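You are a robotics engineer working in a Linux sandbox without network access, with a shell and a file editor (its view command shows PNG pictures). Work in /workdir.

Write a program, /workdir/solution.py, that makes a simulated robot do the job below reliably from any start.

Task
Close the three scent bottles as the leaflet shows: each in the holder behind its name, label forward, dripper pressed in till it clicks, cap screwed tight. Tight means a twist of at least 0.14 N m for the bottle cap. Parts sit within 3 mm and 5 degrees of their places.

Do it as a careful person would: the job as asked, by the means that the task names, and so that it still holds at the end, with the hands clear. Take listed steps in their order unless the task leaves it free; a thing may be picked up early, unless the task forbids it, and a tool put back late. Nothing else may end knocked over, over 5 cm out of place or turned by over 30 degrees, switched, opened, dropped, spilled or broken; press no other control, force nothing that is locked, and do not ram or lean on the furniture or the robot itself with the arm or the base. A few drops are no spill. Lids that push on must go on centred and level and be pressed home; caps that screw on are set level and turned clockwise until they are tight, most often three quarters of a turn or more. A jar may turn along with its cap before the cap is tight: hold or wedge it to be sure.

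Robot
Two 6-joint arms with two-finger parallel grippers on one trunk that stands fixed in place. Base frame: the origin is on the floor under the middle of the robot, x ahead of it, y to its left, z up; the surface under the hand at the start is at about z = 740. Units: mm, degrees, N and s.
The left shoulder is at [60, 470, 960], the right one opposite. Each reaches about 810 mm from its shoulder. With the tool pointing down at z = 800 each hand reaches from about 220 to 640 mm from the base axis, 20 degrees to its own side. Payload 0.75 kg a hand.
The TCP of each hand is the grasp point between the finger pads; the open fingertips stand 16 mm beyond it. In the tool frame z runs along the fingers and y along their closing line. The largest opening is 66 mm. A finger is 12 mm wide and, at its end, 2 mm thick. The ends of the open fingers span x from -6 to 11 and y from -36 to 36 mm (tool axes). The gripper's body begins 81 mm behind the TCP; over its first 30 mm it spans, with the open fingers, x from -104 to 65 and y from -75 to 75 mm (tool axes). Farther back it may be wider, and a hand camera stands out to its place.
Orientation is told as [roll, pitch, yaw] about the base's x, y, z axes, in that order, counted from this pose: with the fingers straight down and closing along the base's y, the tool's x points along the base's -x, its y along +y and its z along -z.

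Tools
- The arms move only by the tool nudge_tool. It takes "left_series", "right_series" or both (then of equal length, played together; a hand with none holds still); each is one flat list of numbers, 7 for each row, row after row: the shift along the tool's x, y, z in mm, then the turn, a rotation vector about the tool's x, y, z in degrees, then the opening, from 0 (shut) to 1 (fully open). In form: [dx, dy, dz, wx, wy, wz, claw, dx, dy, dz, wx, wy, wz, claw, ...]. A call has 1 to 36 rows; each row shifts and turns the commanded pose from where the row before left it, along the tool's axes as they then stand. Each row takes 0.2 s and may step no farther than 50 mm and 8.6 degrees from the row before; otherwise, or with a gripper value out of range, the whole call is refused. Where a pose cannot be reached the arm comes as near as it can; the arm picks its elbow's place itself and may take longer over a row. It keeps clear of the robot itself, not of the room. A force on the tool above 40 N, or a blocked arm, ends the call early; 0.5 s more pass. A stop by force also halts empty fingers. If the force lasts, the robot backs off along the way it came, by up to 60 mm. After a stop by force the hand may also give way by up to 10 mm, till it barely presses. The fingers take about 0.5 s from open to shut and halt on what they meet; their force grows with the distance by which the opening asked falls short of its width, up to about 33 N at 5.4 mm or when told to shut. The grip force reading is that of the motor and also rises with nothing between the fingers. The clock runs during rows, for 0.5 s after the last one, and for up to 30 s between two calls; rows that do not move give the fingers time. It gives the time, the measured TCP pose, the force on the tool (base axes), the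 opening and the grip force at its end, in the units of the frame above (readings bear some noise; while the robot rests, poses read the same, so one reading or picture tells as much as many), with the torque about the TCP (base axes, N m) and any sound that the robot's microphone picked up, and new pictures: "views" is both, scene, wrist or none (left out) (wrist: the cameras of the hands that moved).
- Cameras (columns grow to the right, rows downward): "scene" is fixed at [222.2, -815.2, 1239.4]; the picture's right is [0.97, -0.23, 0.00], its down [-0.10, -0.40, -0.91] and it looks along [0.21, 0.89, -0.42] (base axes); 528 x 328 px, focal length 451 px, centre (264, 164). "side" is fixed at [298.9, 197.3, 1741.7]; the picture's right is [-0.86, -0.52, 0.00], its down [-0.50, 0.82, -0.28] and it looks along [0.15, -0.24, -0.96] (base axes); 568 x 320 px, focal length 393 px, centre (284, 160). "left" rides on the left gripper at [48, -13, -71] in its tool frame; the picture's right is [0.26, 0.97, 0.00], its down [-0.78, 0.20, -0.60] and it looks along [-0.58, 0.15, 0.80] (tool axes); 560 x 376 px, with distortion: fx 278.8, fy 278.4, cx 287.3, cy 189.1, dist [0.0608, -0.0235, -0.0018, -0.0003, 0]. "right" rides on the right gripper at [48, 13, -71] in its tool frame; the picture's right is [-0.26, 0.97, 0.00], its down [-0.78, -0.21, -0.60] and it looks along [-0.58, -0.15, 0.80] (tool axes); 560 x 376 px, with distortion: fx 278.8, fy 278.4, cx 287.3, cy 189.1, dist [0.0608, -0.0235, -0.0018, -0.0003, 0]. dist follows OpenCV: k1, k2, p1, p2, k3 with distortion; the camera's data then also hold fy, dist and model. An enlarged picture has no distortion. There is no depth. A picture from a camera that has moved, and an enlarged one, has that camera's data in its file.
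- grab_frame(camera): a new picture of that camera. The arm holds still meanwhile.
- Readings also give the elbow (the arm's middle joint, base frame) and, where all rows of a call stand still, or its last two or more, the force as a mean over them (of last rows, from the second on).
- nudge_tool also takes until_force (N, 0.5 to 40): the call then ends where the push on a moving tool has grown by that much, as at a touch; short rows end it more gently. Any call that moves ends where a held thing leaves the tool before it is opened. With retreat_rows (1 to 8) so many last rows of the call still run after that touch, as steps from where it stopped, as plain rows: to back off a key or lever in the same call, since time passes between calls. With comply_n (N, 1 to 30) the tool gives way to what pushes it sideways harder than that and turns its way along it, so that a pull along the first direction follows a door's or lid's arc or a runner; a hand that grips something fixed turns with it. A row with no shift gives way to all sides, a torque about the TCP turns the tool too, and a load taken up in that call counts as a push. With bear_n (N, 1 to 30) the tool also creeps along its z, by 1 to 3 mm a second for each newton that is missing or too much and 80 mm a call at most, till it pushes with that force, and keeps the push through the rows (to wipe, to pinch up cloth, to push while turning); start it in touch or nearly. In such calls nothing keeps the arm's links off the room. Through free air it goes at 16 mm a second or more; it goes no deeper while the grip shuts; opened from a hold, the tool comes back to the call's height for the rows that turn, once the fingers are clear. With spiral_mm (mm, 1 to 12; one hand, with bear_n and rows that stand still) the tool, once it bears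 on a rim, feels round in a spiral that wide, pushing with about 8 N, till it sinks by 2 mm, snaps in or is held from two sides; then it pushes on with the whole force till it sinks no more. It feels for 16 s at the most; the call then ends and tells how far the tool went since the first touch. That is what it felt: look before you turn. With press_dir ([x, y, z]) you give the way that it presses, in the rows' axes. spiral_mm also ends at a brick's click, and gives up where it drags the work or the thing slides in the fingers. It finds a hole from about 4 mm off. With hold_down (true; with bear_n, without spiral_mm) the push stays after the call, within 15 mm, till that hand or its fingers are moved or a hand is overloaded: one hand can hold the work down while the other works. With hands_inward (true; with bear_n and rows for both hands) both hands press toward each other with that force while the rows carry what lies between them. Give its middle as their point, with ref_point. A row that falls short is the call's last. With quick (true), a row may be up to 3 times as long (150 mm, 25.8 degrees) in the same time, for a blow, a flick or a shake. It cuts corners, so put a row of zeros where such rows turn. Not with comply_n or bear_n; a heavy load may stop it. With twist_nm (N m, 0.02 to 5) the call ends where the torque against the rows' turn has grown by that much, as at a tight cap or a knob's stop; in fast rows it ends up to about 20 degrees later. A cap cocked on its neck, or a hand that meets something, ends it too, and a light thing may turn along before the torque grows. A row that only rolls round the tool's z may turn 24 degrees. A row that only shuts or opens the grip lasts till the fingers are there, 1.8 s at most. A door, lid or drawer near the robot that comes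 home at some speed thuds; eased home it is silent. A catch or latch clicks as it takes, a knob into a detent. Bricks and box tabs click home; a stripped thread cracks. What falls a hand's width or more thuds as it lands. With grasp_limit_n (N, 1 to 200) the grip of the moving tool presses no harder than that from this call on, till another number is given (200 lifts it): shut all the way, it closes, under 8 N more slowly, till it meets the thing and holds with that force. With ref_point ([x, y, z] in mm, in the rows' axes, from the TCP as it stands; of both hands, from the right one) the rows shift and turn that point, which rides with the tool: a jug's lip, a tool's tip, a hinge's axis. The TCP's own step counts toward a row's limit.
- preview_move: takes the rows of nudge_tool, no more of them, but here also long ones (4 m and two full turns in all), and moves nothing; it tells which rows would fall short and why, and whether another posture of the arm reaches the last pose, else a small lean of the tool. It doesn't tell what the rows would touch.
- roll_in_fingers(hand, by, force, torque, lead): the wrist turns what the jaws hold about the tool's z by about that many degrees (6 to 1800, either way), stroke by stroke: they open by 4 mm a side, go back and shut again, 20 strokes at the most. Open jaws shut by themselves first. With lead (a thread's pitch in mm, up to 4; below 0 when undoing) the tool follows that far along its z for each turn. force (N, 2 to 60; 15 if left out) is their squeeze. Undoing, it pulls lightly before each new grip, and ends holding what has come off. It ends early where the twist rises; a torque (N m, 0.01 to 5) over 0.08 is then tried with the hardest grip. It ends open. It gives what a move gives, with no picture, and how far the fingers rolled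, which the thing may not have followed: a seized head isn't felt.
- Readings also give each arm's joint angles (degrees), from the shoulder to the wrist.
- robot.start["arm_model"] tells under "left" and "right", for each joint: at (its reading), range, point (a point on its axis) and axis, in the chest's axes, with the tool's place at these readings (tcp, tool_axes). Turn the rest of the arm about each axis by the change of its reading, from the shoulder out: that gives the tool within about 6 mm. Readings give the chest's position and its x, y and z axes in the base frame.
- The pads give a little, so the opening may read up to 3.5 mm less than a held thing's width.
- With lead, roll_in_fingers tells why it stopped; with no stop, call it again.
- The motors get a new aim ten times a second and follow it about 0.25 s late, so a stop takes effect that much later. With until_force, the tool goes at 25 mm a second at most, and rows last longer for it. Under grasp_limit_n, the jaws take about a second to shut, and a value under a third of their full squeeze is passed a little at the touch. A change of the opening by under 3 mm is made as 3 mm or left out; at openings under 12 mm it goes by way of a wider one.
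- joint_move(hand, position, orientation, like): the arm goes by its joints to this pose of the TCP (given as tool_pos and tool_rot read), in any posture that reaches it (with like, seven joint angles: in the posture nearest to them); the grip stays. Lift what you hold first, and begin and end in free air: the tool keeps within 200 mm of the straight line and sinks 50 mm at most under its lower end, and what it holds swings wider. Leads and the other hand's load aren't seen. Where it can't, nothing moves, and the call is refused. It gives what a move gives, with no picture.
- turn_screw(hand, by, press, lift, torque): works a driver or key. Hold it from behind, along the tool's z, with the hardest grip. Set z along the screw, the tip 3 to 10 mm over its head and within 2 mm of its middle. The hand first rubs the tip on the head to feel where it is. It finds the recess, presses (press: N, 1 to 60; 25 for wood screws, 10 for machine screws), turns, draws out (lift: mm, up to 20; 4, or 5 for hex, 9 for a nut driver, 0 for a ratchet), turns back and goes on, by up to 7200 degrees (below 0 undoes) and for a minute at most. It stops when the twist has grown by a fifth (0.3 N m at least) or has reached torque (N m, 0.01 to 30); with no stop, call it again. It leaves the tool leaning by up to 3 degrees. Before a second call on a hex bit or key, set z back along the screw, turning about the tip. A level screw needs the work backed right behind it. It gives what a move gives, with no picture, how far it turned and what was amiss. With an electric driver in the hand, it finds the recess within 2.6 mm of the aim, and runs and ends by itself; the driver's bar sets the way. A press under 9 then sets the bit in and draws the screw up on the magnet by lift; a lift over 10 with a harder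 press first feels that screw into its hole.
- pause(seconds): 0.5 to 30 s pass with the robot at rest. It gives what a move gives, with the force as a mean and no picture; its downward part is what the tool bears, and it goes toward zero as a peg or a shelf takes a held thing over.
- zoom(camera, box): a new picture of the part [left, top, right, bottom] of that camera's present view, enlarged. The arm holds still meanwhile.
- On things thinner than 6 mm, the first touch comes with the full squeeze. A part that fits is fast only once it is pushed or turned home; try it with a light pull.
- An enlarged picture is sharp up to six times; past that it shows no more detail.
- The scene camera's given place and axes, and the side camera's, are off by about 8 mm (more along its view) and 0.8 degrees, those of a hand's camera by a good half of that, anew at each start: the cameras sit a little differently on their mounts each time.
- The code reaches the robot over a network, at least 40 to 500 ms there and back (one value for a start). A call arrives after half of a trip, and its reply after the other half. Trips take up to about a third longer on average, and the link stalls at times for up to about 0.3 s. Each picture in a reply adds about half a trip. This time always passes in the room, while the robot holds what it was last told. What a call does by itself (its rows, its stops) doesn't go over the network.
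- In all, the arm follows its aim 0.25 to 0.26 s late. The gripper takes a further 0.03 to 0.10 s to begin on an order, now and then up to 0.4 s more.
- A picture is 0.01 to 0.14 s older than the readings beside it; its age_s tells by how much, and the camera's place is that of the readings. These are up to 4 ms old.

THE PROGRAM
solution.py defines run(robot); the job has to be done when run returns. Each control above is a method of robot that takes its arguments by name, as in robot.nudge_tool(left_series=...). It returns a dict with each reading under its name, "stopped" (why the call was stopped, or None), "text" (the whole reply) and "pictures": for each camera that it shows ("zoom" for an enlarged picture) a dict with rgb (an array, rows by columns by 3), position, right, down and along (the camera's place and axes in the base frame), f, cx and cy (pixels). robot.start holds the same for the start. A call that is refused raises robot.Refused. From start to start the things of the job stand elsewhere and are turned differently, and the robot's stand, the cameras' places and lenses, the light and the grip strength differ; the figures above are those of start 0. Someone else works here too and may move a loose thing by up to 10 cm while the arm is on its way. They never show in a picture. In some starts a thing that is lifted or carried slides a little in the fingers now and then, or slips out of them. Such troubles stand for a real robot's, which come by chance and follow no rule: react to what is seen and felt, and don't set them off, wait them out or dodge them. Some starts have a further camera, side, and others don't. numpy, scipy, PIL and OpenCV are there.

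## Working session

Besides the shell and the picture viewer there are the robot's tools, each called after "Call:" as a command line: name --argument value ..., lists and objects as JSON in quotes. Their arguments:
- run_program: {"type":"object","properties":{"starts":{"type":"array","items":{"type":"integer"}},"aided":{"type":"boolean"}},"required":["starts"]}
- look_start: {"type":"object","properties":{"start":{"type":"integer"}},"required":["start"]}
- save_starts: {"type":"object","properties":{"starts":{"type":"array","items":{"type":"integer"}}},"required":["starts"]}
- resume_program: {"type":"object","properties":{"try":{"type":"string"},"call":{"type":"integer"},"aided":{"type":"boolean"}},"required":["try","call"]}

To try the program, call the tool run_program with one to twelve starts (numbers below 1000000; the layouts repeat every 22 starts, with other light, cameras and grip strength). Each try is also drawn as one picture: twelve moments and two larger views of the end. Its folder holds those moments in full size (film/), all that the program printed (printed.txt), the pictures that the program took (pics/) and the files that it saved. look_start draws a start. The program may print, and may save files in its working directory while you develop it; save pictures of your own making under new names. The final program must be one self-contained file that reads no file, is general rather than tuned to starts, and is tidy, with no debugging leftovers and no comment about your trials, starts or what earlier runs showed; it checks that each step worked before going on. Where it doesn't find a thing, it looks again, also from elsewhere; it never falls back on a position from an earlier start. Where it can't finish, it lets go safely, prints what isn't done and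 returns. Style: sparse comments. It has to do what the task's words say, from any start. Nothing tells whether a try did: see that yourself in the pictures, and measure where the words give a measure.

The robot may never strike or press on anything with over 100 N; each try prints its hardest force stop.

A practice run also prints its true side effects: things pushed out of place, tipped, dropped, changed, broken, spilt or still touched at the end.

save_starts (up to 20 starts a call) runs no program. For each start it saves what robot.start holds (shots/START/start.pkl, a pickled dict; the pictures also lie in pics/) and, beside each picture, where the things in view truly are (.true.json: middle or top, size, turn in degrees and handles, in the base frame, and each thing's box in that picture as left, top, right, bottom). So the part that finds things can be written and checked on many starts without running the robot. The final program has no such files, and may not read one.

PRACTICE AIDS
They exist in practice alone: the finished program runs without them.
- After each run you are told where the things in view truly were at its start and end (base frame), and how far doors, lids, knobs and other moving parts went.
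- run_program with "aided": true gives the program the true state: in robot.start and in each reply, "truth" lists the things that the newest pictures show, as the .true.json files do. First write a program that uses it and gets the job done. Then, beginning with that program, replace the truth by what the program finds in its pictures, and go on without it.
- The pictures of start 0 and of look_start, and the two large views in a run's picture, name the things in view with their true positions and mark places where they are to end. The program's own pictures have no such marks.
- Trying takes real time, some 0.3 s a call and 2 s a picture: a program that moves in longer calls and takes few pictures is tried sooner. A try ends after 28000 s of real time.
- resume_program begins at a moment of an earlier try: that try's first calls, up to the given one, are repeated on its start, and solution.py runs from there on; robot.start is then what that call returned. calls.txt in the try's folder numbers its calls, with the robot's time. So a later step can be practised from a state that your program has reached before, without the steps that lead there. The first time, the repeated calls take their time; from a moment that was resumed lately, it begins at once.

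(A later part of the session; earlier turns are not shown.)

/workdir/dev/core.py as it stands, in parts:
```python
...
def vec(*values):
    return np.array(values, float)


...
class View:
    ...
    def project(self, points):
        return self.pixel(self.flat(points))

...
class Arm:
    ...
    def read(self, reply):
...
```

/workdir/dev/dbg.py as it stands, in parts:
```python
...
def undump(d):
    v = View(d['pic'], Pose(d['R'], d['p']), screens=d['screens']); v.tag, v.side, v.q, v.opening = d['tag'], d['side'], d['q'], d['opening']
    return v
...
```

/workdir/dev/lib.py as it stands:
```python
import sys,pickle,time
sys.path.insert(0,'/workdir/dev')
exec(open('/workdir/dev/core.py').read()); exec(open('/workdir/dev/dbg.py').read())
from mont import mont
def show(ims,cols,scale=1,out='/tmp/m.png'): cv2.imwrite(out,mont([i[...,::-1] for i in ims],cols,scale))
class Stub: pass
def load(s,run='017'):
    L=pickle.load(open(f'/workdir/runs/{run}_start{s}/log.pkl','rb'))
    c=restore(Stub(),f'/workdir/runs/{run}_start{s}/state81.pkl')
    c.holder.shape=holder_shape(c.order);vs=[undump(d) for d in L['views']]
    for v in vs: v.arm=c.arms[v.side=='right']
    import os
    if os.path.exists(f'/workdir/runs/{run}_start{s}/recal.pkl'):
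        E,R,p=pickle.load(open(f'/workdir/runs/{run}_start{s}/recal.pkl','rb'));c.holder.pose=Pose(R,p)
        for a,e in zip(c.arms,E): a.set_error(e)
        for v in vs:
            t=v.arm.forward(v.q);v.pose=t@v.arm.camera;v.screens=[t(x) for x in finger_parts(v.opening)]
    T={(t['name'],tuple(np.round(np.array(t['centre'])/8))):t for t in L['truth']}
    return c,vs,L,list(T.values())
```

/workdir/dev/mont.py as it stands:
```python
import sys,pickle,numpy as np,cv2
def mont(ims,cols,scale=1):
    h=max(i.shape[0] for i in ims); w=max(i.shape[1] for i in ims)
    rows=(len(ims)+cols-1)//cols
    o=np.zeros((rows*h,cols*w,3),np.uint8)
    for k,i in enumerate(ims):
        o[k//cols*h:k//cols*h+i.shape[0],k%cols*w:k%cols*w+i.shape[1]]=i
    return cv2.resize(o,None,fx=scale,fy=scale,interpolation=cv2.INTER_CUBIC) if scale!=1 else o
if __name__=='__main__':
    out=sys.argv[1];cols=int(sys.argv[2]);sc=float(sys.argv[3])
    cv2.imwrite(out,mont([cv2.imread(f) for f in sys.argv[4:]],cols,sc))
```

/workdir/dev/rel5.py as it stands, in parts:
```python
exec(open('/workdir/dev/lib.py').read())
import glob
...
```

```bash
cd /workdir; for s in 56 58 60 61 64 65 45; do echo == $s; grep -E "DROPPED|inspect bottle|righting" runs/032_start$s/notes.txt | cut -c1-150 | awk '!s[$3 $4 substr($5,1,4)]++' | head -6; done; cat > dev/ends.py <<'E'
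exec(open('/workdir/dev/lib.py').read())
ims=[]
for s in sys.argv[1:]:
    K=pickle.load(open(f'/workdir/runs/{s}/log.pkl','rb'))['kept'][-1]
    v=[undump(d) for d in K if d['side']=='left'][2]
    hy=np.mean([d['p'][1] for d in K[:14]]);uv=v.project(vec(580,hy,760)).astype(int)
    x0,y0=np.clip(uv-(110,70),0,(340,236))
    im=cv2.resize(np.ascontiguousarray(v.rgb[y0:y0+140,x0:x0+220][::-1,::-1]),None,fx=1.8,fy=1.8,interpolation=cv2.INTER_CUBIC);cv2.putText(im,s[4:],(4,16),0,0.5,(255,255,0));ims.append(im)
show(ims,3)
E
python3 dev/ends.py 032_start56 032_start64 032_start58 032_start60 032_start61 032_start65 032_start45
```

```text
== 56
[228s #170] DROPPED bottle 24 25 [546.68  34.79 814.31]
[399s #281] DROPPED bottle 15 20 [538.05 -99.15 799.61]
== 58
[316s #243] DROPPED bottle 7 36 [552.32 172.04 794.  ]
[434s #310] inspect bottle [469.23 155.42 758.43] 90.0 165.98 0.78 414
[434s #310] righting bottle [469.23 155.42 758.43] 90.0 165.98 cost 6.62 42 left 0.0 -35.0 -> [485.   180.62 740.  ] 50.0 55.0 0
[612s #409] inspect bottle [485.7  175.74 785.48] 0.0 49.66 0.84 385
[1072s #878] DROPPED bottle 37 44 [630.4  107.28 819.04]
[1193s #949] inspect bottle [643.41  41.16 760.34] 90.0 -89.63 0.81 236
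== 60
[374s #326] DROPPED bottle 3 40 [655.91 141.98 797.32]
[486s #393] inspect bottle [647.74  61.9  760.29] 90.0 -98.26 0.86 258
[486s #393] righting bottle [647.74  61.9  760.29] 90.0 -98.26 cost inf 42 left 0.0 -45.0 -> [ 310.   -283.99  740.  ] 0.0 -45.0 -90
[742s #515] inspect bottle [682.08  81.98 755.65] 90.0 -8.64 0.46 206
== 61
[212s #136] DROPPED bottle 6 33 [338.55  85.39 795.24]
[326s #201] inspect bottle [340.23 100.09 783.74] 0.0 40.41 0.82 410
[561s #349] DROPPED bottle 34 35 [539.39 -42.32 818.69]
[692s #415] inspect bottle [667.07 -97.05 760.23] 90.0 83.84 0.86 239
[692s #415] righting bottle [667.07 -97.05 760.23] 90.0 83.84 cost inf 42 left 0.0 -45.0 -> [ 310.   -277.74  740.  ] 0.0 -45.0 -90
[837s #476] inspect bottle [666.97 -97.39 760.28] 90.0 83.86 0.83 242
== 64
[280s #193] DROPPED bottle 22 30 [ 533.58 -129.85  796.2 ]
[472s #299] DROPPED bottle 6 19 [450.02 -15.05 796.23]
[598s #365] inspect bottle [433.85  96.4  757.06] 90.0 67.6 0.82 446
[598s #365] righting bottle [433.85  96.4  757.06] 90.0 67.6 cost 3.76 42 left 180.0 45.0 -> [450.    90.98 740.  ] 60.0 -45.0 0
[790s #462] inspect bottle [448.65  85.62 784.94] 0.0 -31.48 0.92 402
== 65
[314s #189] DROPPED bottle 38 53 [526.08  21.03 853.4 ]
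[441s #254] inspect bottle [654.68 -69.43 760.55] 90.0 -68.5 0.73 275
[471s #269] righting bottle [654.68 -69.43 760.55] 90.0 -68.5 cost inf 42 left 0.0 -45.0 -> [ 310.   -226.36  740.  ] 0.0 -45.0 -90
== 45
[210s #135] DROPPED bottle 16 21 [ 540.44 -194.14  808.62]
[341s #201] inspect bottle [ 639.75 -162.37  759.35] 90.0 106.32 0.83 385
[341s #201] righting bottle [ 639.75 -162.37  759.35] 90.0 106.32 cost inf 42 left 0.0 -45.0 -> [ 310.   -377.38  740.  ] 0.0 -45.0 -90
[405s #223] DROPPED bottle 4 18 [539.92  56.69 795.28]
[546s #289] inspect bottle [474.85  66.18 757.82] 90.0 -161.59 0.82 463
[572s #305] righting bottle [474.85  66.18 757.82] 90.0 -161.59 cost 3.48 42 left 180.0 45.0 -> [485.    77.62 740.  ] 200.0 -45.0 0
```

View /tmp/m.png

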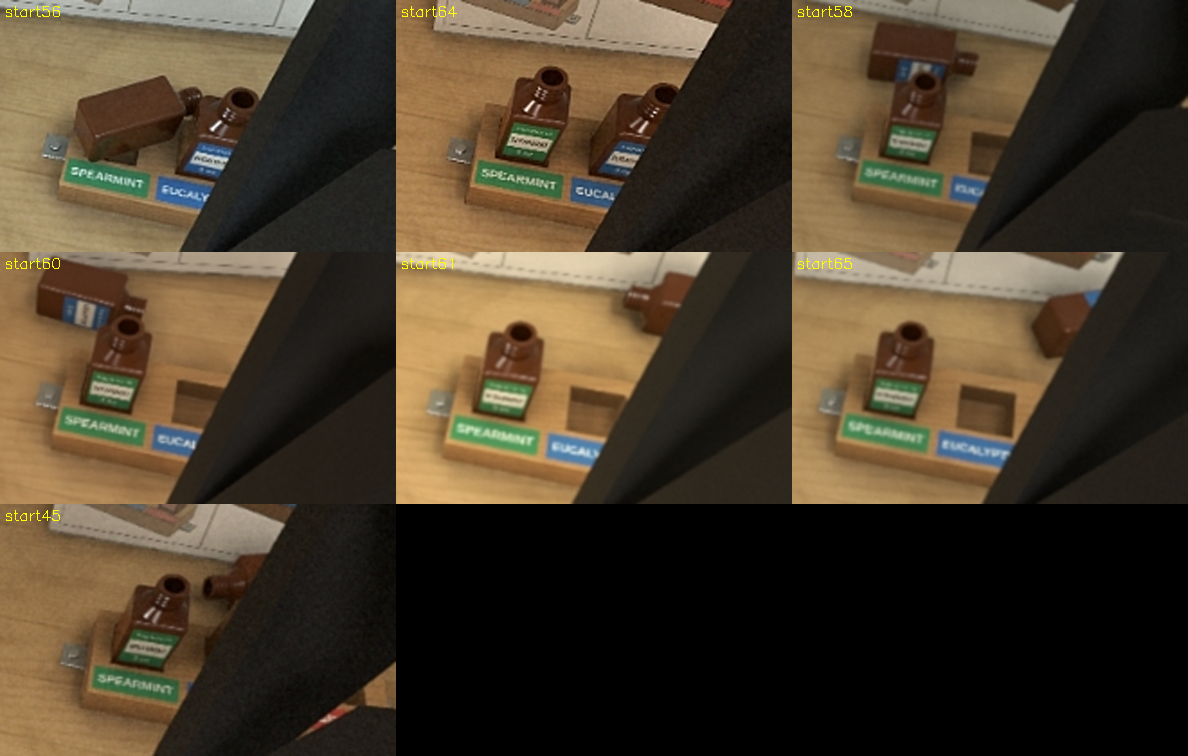

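```bash
cd /workdir; ls; wc -l src/*; ls runs | tail -30
```

```text
bak
dev
pics
runs
shots
solution.py
src
start0
   108 src/a_base.py
   159 src/b_shapes.py
   217 src/c_view.py
   346 src/d_arm.py
   122 src/e_calib.py
   216 src/e_find.py
   179 src/f_cell.py
   283 src/g_plan.py
   388 src/h_work.py
  2018 total
028_start17
028_start18
028_start19
028_start20
028_start21
029_start12
029_start19
030_start12
031_start34
031_start35
031_start36
031_start37
031_start38
031_start39
031_start40
031_start41
031_start42
031_start43
032_start44
032_start45
032_start56
032_start57
032_start58
032_start59
032_start60
032_start61
032_start62
032_start63
032_start64
032_start65
```

```bash
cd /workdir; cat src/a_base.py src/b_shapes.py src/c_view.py
```

```text
"""Seat three scent bottles in their holder, press in the drippers and screw on the caps.

Both arms are first calibrated on the holder. The parts are then found, and followed, by fitting their shapes to
the hand cameras' pictures. Units: mm, degrees, N and N m, in the base frame.
"""
import itertools
import re
from collections import namedtuple
from contextlib import suppress

import cv2
import numpy as np
from scipy import ndimage
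from scipy.optimize import least_squares
from scipy.spatial import ConvexHull
from scipy.spatial.transform import Rotation

TABLE = 740.0
UP = np.array([0.0, 0.0, 1.0])
TOOL_DOWN = np.diag([-1.0, 1.0, -1.0])
SCENTS = ("spearmint", "eucalyptus", "rosemary")


class Trouble(Exception):
    """A step did not work out."""


FAILURES = (Trouble, ValueError, IndexError, cv2.error)


# ---------------------------------------------------------------- geometry

def vec(*values):
    return np.array(values, float)


def norm(v):
    return np.linalg.norm(v, axis=-1)


def unit(v):
    return v / np.maximum(norm(v), 1e-9)[..., None]


def wrap(angle, period=360.0):
    return (angle + period / 2) % period - period / 2


def turn(degrees):
    return Rotation.from_rotvec(degrees, degrees=True).as_matrix()


def turn_of(matrix):
    return Rotation.from_matrix(matrix).as_rotvec(degrees=True)


def ramp(x, zero, one):
    return np.clip((x - zero) / (one - zero), 0, 1)


def eased(n):
    return 0.5 - 0.5 * np.cos(np.linspace(0, np.pi, n + 1)[1:])


def heading_of(v):
    return np.degrees(np.arctan2(v[..., 1], v[..., 0]))


def tool_axes(heading, tilt):
    """Fingers leaning by tilt from straight down towards heading, their closing line level."""
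    heading, tilt = np.broadcast_arrays(heading, tilt)
    angles = np.stack([-tilt, heading], -1).reshape(-1, 2)
    return (Rotation.from_euler("yz", angles, degrees=True).as_matrix() @ TOOL_DOWN).reshape(heading.shape + (3, 3))


class Pose:
    def __init__(self, R=np.eye(3), p=(0, 0, 0)):
        self.R, self.p = np.array(R, float), np.array(p, float)

    def __matmul__(self, other):
        return Pose(self.R @ other.R, self.R @ other.p + self.p)

    def __call__(self, points):
        return points @ self.R.T + self.p

    def inv(self):
        return Pose(self.R.T, -self.p @ self.R)

    def shifted(self, shift):
        return Pose(self.R, self.p + shift)

    def turned(self, degrees, pivot):
        Q = turn(degrees)
        return Pose(Q @ self.R, Q @ (self.p - pivot) + pivot)

    @property
    def yaw(self):
        return float(heading_of(np.cross(self.R[:, 1], UP)))

    @property
    def lean(self):
        return float(np.degrees(np.arccos(np.clip(self.R[2, 2], -1, 1))))


def standing(x, y, z=TABLE, yaw=0.0):
    return Pose(turn(UP * yaw), (x, y, z))


# ---------------------------------------------------------------- shapes

DARK, AMBER, PALE = vec(-0.7, -0.7, 0), vec(-0.2, -0.9, -0.4), vec(-0.3, 0.1, 1.0)
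TAG_COLOURS = (vec(-1, 1, 0), vec(-1, 0, 1), vec(1, -1.2, 0))


def ring(radius, z, n=40):
    a = np.arange(n) * 2 * np.pi / n
    return np.c_[radius * np.cos(a), radius * np.sin(a), np.full(n, z)]


def lathe(*profile):
    return np.vstack([ring(radius, z) for radius, z in profile])


def box(x, y, z):
    return np.array(list(itertools.product(x, y, z)), float)


def rounded_box(half, height, r):
    ball = unit(np.array([v for v in itertools.product((0, 0.5, 1), repeat=3) if max(v) == 1]))
    corner = ball * r + vec(half - r, half - r, height / 2 - r)
    return np.vstack([corner * s for s in box((-1, 1), (-1, 1), (-1, 1))]) + UP * height / 2


def rectangle_mark(centre, u, v, colour, step=4.0):
    """Edge samples of a flat patch with half sides u and v, seen from the side of u x v."""
    points, outward = [], []
    for a, b in ((u, v), (-u, v), (v, u), (-v, u)):
        along = np.linspace(2.5 - norm(b), norm(b) - 2.5, int(2 * norm(b) / step))
        points += [centre + a + s * unit(b) for s in along]
        outward += [unit(a)] * len(along)
    return np.array(points), np.array(outward), unit(np.cross(u, v)), colour


def circle_mark(radius, z, colour):
    return ring(radius, z, 28), ring(1, 0, 28), UP, colour


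class Shape:
    """Convex parts that make the outline, and flat marks on the surface."""

    def __init__(self, parts, colour=None, marks=()):
        self.parts, self.colour, self.marks = parts, colour, list(marks)
        self.points = np.vstack(parts)
        self.planes = [np.unique(ConvexHull(part).equations.round(3), axis=0) for part in parts]
        self.middle = (self.points.min(0) + self.points.max(0)) / 2
        self.height = self.points[:, 2].max()


HOLDER_HEIGHT, POCKET_PITCH, POCKET_HALF, TAG_AHEAD = 30.0, 72.0, 20.8, 37.0
POCKET_FLOOR, BOTTLE_HEIGHT, DRIPPER_HOME, CAP_LOOSE, CAP_TIGHT, THREAD_PITCH = 8.5, 96.0, 84.0, 88.8, 81.3, 4.0


def holder_shape(order):
    marks = []
    for slot, scent in enumerate(order):
        y = (1 - slot) * POCKET_PITCH
        marks.append(rectangle_mark(vec(-TAG_AHEAD, y, HOLDER_HEIGHT + 0.3), vec(11.05, 0, 0), vec(0, 33, 0),
                                    TAG_COLOURS[scent]))
        marks.append(rectangle_mark(vec(0, y, HOLDER_HEIGHT), vec(POCKET_HALF, 0, 0), vec(0, POCKET_HALF, 0), DARK))
    return Shape([box((-52, 34), (-108, 108), (0, HOLDER_HEIGHT))], marks=marks)


def bottle_shape(scent=None):
    """The label is on the -x face."""
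    marks = [circle_mark(7.5, BOTTLE_HEIGHT, DARK)]
    if scent is not None:
        marks.append(rectangle_mark(vec(-20.1, 0, 47.7), vec(0, 0, 20), vec(0, 16, 0), LABEL_COLOURS[scent]))
    parts = [rounded_box(20, 74, 4), lathe((18, 74), (10.7, 80)),
             lathe((10.7, 80), (11.2, 84), (11.2, 94), (10.7, BOTTLE_HEIGHT))]
    return Shape(parts, AMBER, marks)


LABEL_COLOURS = (vec(-0.5, 1, 0), vec(-0.5, 0, 1), vec(1, 0, 0))
CAP = Shape([lathe((15.2, 0), (15.2, 28.7), (14.1, 29.8))], DARK)
DRIPPER = Shape([lathe((6.2, 0), (7.2, 1.5), (7.2, 12)), lathe((10.4, 12), (10.4, 18)),
                 lathe((4.1, 18), (2.8, 24))], PALE)
FINGER_EDGES = np.array([[[8.5, 1.7, 16], [14.9, 14.3, -14]], [[8.5, 0, 16], [-1.5, 0, 16]],
                         [[-1.5, 0, 16], [-11.2, 2.5, -14]]])
FINGER = np.array([[8.5, 0, 16], [-1.5, 0, 16], [8.5, 1.7, 16], [-1.5, 1.7, 16], [14.9, 14.3, -14], [-11.2, 14.3, -14],
                   [22.5, 3.5, -50], [-23, 5.5, -50], [22.5, 26, -50], [-23, 26, -50]])
FINGER_ROOT = box(np.linspace(-25, 25, 6), (4, 26), (-50, -58, -66, -74, -81))


def finger_parts(opening):
    return [(part + vec(0, opening / 2, 0)) * vec(1, side, 1) for side in (-1, 1) for part in (FINGER, FINGER_ROOT)]


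def block(x, y, z, step=14.0):
    """Points on the surface of a box."""
    points = box(*[np.linspace(a, b, int(abs(b - a) / step) + 2) for a, b in (x, y, z)])
    return points[((points == points.min(0)) | (points == points.max(0))).any(1)]


HAND_BODY = np.vstack([block((-18, 18), (-76, 76), (-104, -80)), block((24, 66), (-26, 26), (-100, -70)),
                       block((-105, -30), (-28, 28), (-126, -92), 20), block((-36, 36), (-36, 36), (-235, -125), 30)])


def hand_points(opening):
    edges = [(0, 4), (2, 4), (1, 5), (3, 5), (4, 8), (5, 9), (0, 6), (1, 7), (0, 1), (8, 9)]
    points = np.vstack([np.linspace(FINGER[a], FINGER[b], 5) for a, b in edges] + [FINGER_ROOT[::3]])
    return np.vstack([(points + vec(0, opening / 2, 0)) * vec(1, side, 1) for side in (-1, 1)] + [HAND_BODY])


class Body:
    """A shape at a pose; slack is the doubt in its turn (degrees) and place (mm), about its pivot and along axes."""

    def __init__(self, shape, pose, slack=(0,) * 6, pivot=None, axes=np.eye(3)):
        self.shape, self.pose, self.slack, self.axes = shape, pose, np.array(slack, float), axes
        self.pivot = shape.middle if pivot is None else pivot
        self.match, self.seen = 0.0, 0

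    def solids(self):
        return [self.pose(part) for part in self.shape.parts]

    @property
    def centre(self):
        return self.pose(self.shape.middle)

    def loosen(self, slack, pivot=None, axes=np.eye(3)):
        self.slack, self.axes = np.array(slack, float), axes
        self.pivot = self.shape.middle if pivot is None else pivot

    def covers(self, point, margin):
        local = self.pose.inv()(vec(point[0], point[1], self.centre[2]))
        return bool((np.abs(local - self.shape.middle) < np.ptp(self.shape.points, axis=0) / 2 + margin).all())

    def surroundings(self, margin):
        return self.pose(box(*zip(self.shape.points.min(0) - margin, self.shape.points.max(0) + margin)))


SHAPES = {"bottle": bottle_shape(), "dripper": DRIPPER, "cap": CAP}
LEANS = {"bottle": (0, 90), "dripper": (0, 73, 142, 180), "cap": (0, 90, 180)}


def resting(kind, place, heading=0.0, lean=0.0):
    """The pose of a part on the table, its middle above a place and its top leaning towards a heading."""
    shape, R = SHAPES[kind], turn(UP * heading) @ turn(vec(0, lean, 0))
    return Pose(R, (*(place[:2] - R[:2] @ shape.middle), TABLE - (shape.points @ R[2]).min()))


class Part(Body):
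    """A bottle, dripper or cap; slot is the pocket it has gone to, home that it is fast there."""

    def __init__(self, kind, pose):
        super().__init__(SHAPES[kind], pose)
        self.kind, self.slot, self.home = kind, None, False
        self.scent, self.faces, self.doubtful = None, np.zeros((4, 4)), False

    @property
    def upright(self):
        return self.pose.lean < 12

    @property
    def sided(self):
        """Whether it looks different when turned about the vertical."""
        return self.kind == "bottle" or 12 < self.pose.lean < 168

# ---------------------------------------------------------------- pictures and model fitting

def camera_pose(picture):
    axes = np.array([picture["right"], picture["down"], picture["along"]]).T
    return Pose(Rotation.from_matrix(axes).as_matrix(), picture["position"])


def sample(image, uv, border=0.0):
    flat = np.ascontiguousarray(uv, np.float32).reshape(-1, 2)
    size = len(flat)
    grid = np.pad(flat, ((0, -size % 512 + 512), (0, 0))).reshape(-1, 512, 2)
    out = cv2.remap(image, grid, None, cv2.INTER_LINEAR, borderValue=(border,) * 3)
    return out.reshape(-1, *image.shape[2:])[:size].reshape(uv.shape[:-1] + image.shape[2:])


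def depth_inside(polygon, points):
    """How far the points lie inside a convex polygon; negative outside."""
    side = unit(np.roll(polygon, -1, 0) - polygon)
    inward = np.c_[-side[:, 1], side[:, 0]]
    return (points @ inward.T - (polygon * inward).sum(1)).min(1)


class View:
    """A picture with its camera's pose; screens are solids, such as fingers, that spoil edges."""

    def __init__(self, picture, pose=None, slack=(0,) * 6, screens=()):
        self.rgb = np.asarray(picture["rgb"])
        self.image = cv2.GaussianBlur(self.rgb.astype(np.float32), (0, 0), 0.7)
        self.focal = vec(picture["f"], picture.get("fy") or picture["f"])
        self.centre = vec(picture["cx"], picture["cy"])
        self.size = vec(self.rgb.shape[1], self.rgb.shape[0])
        dist = picture.get("dist")
        self.dist = None if dist is None else np.array(dist, float)
        self.pose = pose or camera_pose(picture)
        self.slack, self.screens = np.array(slack, float), list(screens)

    def flat(self, points):
        local = (points - self.pose.p) @ self.pose.R
        return local[..., :2] / np.maximum(local[..., 2:], 1e-3)

    def depth(self, points):
        return (points - self.pose.p) @ self.pose.R[:, 2]

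    def pixel(self, xy):
        xy = np.clip(xy, -30, 30)
        if self.dist is not None:
            k1, k2, p1, p2 = self.dist[:4]
            x, y = np.clip(xy[..., 0], -2, 2), np.clip(xy[..., 1], -2, 2)
            r2 = np.minimum(x * x + y * y, 2.2)
            xy = xy * (1 + k1 * r2 + k2 * r2 * r2)[..., None] + np.stack(
                [2 * p1 * x * y + p2 * (r2 + 2 * x * x), p1 * (r2 + 2 * y * y) + 2 * p2 * x * y], -1)
        return xy * self.focal + self.centre

    def project(self, points):
        return self.pixel(self.flat(points))

    def within(self, uv, margin=2.0):
        return ((uv >= margin) & (uv <= self.size - 1 - margin)).all(-1)

    def hull(self, points):
        """The outline of a convex solid, and the points that make it."""
        points = points[self.depth(points) > 3]
        if len(points) < 4:
            return None, None
        xy = self.flat(points)
        index = cv2.convexHull((xy * 1000).astype(np.float32), returnPoints=False)[:, 0]
        index = index[norm(xy[index] - xy[np.roll(index, 1)]) > 1e-6]
        return (xy[index], points[index]) if len(index) > 2 else (None, None)

    def covers(self, bodies):
        """All that may hide an edge: outline, the planes that face the camera, and owner."""
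        found = [(self.hull(solid)[0], np.zeros((0, 4)), None) for solid in self.screens]
        for body in bodies:
            for solid, planes in zip(body.solids(), body.shape.planes):
                normals = planes[:, :3] @ body.pose.R.T
                planes = np.c_[normals, planes[:, 3] - normals @ body.pose.p]
                found.append((self.hull(solid)[0], planes[planes @ np.r_[self.pose.p, 1] > 0], body))
        return [cover for cover in found if cover[0] is not None]

    def mask(self, solids, grow=2):
        out = np.zeros(self.rgb.shape[:2], np.uint8)
        for solid in solids:
            polygon, _ = self.hull(solid)
            if polygon is not None:
                dense = np.linspace(polygon, np.roll(polygon, -1, 0), 7, endpoint=False, axis=1)
                cv2.fillPoly(out, [np.round(self.pixel(dense.reshape(-1, 2))).astype(np.int32)], 1)
        return cv2.dilate(out, np.ones((2 * grow + 1,) * 2, np.uint8)) > 0


def outline_samples(view, body, covers, spacing=5.0):
    """Visible edge samples of a body: points, outward directions in the picture, colour weights."""
    hulls = [view.hull(solid) for solid in body.solids()]
    if any(polygon is None for polygon, _ in hulls):
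        return None
    margin = 1.5 / view.focal[0]
    points, outward, colours = [np.zeros((0, 3))], [np.zeros((0, 2))], [np.zeros((0, 3))]
    for k, (polygon, corners) in enumerate(hulls if body.shape.colour is not None else ()):
        side = np.roll(polygon, -1, 0) - polygon
        ends = np.cumsum(norm(side)) * view.focal[0]
        at = np.linspace(0, ends[-1], int(np.clip(ends[-1] / spacing, 12, 140)), endpoint=False)
        i = np.searchsorted(ends, at, side="right")
        share = 1 - (ends[i] - at) / (norm(side)[i] * view.focal[0])
        found = corners[i] + share[:, None] * (np.roll(corners, -1, 0)[i] - corners[i])
        keep = np.ones(len(found), bool)
        for other, _ in hulls[:k] + hulls[k + 1:]:
            keep &= depth_inside(other, view.flat(found)) < -margin
        points.append(found[keep])
        outward.append(unit(side[i][keep])[:, ::-1] * vec(1, -1))
        colours.append(np.tile(body.shape.colour, (keep.sum(), 1)))
    for where, out, facing, colour in body.shape.marks:
        where, out, facing = body.pose(where), out @ body.pose.R.T, body.pose.R @ facing
        if unit(view.pose.p - where.mean(0)) @ facing > 0.22:
            xy = view.flat(where)
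            across = unit(view.flat(where + 0.2 * np.cross(out, facing)) - xy)[:, ::-1] * vec(1, -1)
            points.append(where)
            outward.append(across * np.sign(((view.flat(where + 0.2 * out) - xy) * across).sum(1))[:, None])
            colours.append(np.tile(colour, (len(where), 1)))
    points, outward, colours = np.vstack(points), np.vstack(outward), np.vstack(colours)
    xy = view.flat(points)
    keep = view.within(view.pixel(xy), 4)
    for polygon, planes, owner in covers:
        if owner is not body and keep.any():
            keep &= (depth_inside(polygon, xy) < -2.5 * margin) | (points @ planes[:, :3].T + planes[:, 3] > 0).any(1)
    return (points[keep], outward[keep], colours[keep]) if keep.sum() > 3 else None


def find_edges(view, uv, outward, colours, reach):
    """Offsets along the normals to the best colour step, and how clear each step is."""
    steps = np.arange(-np.ceil(reach) - 1.5, np.ceil(reach) + 1.6, 0.5)
    tangent = outward[:, ::-1] * vec(1, -1)
    grid = (uv[:, None, None] + steps[:, None, None] * outward[:, None, None]
            + vec(-1.2, 0, 1.2)[:, None] * tangent[:, None, None])
    profile = sample(view.image, np.clip(grid, 0, view.size - 1)).mean(2)
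    change = (profile[:, :-3] - profile[:, 3:]) / (profile.mean((1, 2)) + 25)[:, None, None]
    score = np.maximum((change * colours[:, None]).sum(2), 0.35 * norm(change))
    at = (steps[:-3] + steps[3:]) / 2
    peak = np.zeros(score.shape, bool)
    peak[:, 1:-1] = (score[:, 1:-1] >= score[:, :-2]) & (score[:, 1:-1] > score[:, 2:])
    worth = np.where(peak, np.sqrt(score) * np.exp(-0.4 * (at / reach) ** 2), 0)
    rows, i = np.arange(len(uv)), np.clip(worth.argmax(1), 1, len(at) - 2)
    before, best, after = score[rows, i - 1], score[rows, i], score[rows, i + 1]
    offset = at[i] + 0.25 * np.clip((before - after) / np.minimum(before - 2 * best + after, -1e-6), -1, 1)
    return offset, np.where(peak[rows, i], np.clip((best - 0.02) / 0.06, 0, 1), 0)


def edge_rows(view, points, outward):
    """Change of the edge offsets for a shift of the points, in pixels for each mm."""
    uv = view.project(points)
    return np.stack([((view.project(points + 0.1 * axis) - uv) * outward).sum(1) * 10 for axis in np.eye(3)], 1)


def adjust(views, bodies, reaches=(4, 2.5, 1.5, 1, 1), blockers=()):
    """Move bodies and cameras, each within its slack, till the models lie on the pictures' edges."""
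    items = list(bodies) + list(views)
    anchor = bodies[0].pose(bodies[0].pivot)
    slack = np.concatenate([item.slack for item in items])
    axes = [body.axes for body in bodies] + [np.eye(3)] * len(views)
    free = slack > 0
    moved = np.zeros(len(slack))
    for reach in reaches:
        pivots = [body.pose(body.pivot) for body in bodies] + [anchor] * len(views)
        rows, offsets, weights, scales, owners = [], [], [], [], []
        for v, view in enumerate(views, len(bodies)):
            covers = view.covers([*bodies, *blockers])
            for b, body in enumerate(bodies):
                found = outline_samples(view, body, covers)
                if found is None:
                    continue
                points, outward, colours = found
                zoom = view.focal[0] / np.median(view.depth(points))
                offset, clear = find_edges(view, view.project(points), outward, colours, np.clip(reach * zoom, 2, 30))
                shift = edge_rows(view, points, outward)
                row = np.zeros((len(points), len(slack)))
                for k, sign in ((b, 1), (v, -1)):
                    swing = np.radians(np.cross(points - pivots[k], shift))
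                    row[:, 6 * k:6 * k + 6] = sign * np.c_[swing @ axes[k], shift @ axes[k]]
                rows.append(row[:, free])
                offsets.append(offset)
                weights.append(clear)
                scales.append(np.full(len(points), 0.35 + 0.1 * zoom))
                owners.append(np.full(len(points), b))
        for body in bodies:
            body.match, body.seen = 0.0, 0
        if not rows:
            return
        A, r, clear, scale, owner = (np.concatenate(x) for x in (rows, offsets, weights, scales, owners))
        step = np.zeros(len(slack))
        rest = r
        for soft in max(reach, 1) * vec(2, 1.5, 1, 0.8, 0.7, 0.6) if free.any() else ():
            w = 0.25 * clear / scale ** 2 / (1 + (rest / (scale * soft * 1.5)) ** 2) ** 1.5
            prior = slack[free] ** -2
            step[free] = np.linalg.solve((A.T * w) @ A + np.diag(prior), (A.T * w) @ r - prior * moved[free])
            rest = r - A @ step[free]
        moved += step
        for k, item in enumerate(items):
            twist, shift = step[6 * k:6 * k + 6].reshape(2, 3) @ axes[k].T
            item.pose = item.pose.turned(twist, pivots[k]).shifted(shift)
        good = (np.abs(rest) < 2 * scale) * clear
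        for b, body in enumerate(bodies):
            body.seen = int((owner == b).sum())
            body.match = float(good[owner == b].mean()) if body.seen else 0.0




def best_fit(views, body, starts, reaches, blockers=(), enough=0.88):
    """Fit a body from where it is thought to be and, unless that matches well, from other starting poses too."""
    expected, fits = body.pose, []
    for k, start in enumerate([expected, *starts]):
        body.pose = start
        adjust(views, [body], reaches[2:] if k == 0 else reaches, blockers)
        change = norm(body.pose(body.pivot) - expected(body.pivot)) + norm(turn_of(body.pose.R @ expected.R.T))
        fits.append((body.match - 0.08 * ramp(change, 1, 8), body.pose, body.match, body.seen))
        if k == 0 and body.match > enough:
            break
    _, body.pose, body.match, body.seen = max(fits, key=lambda fit: fit[0])
```

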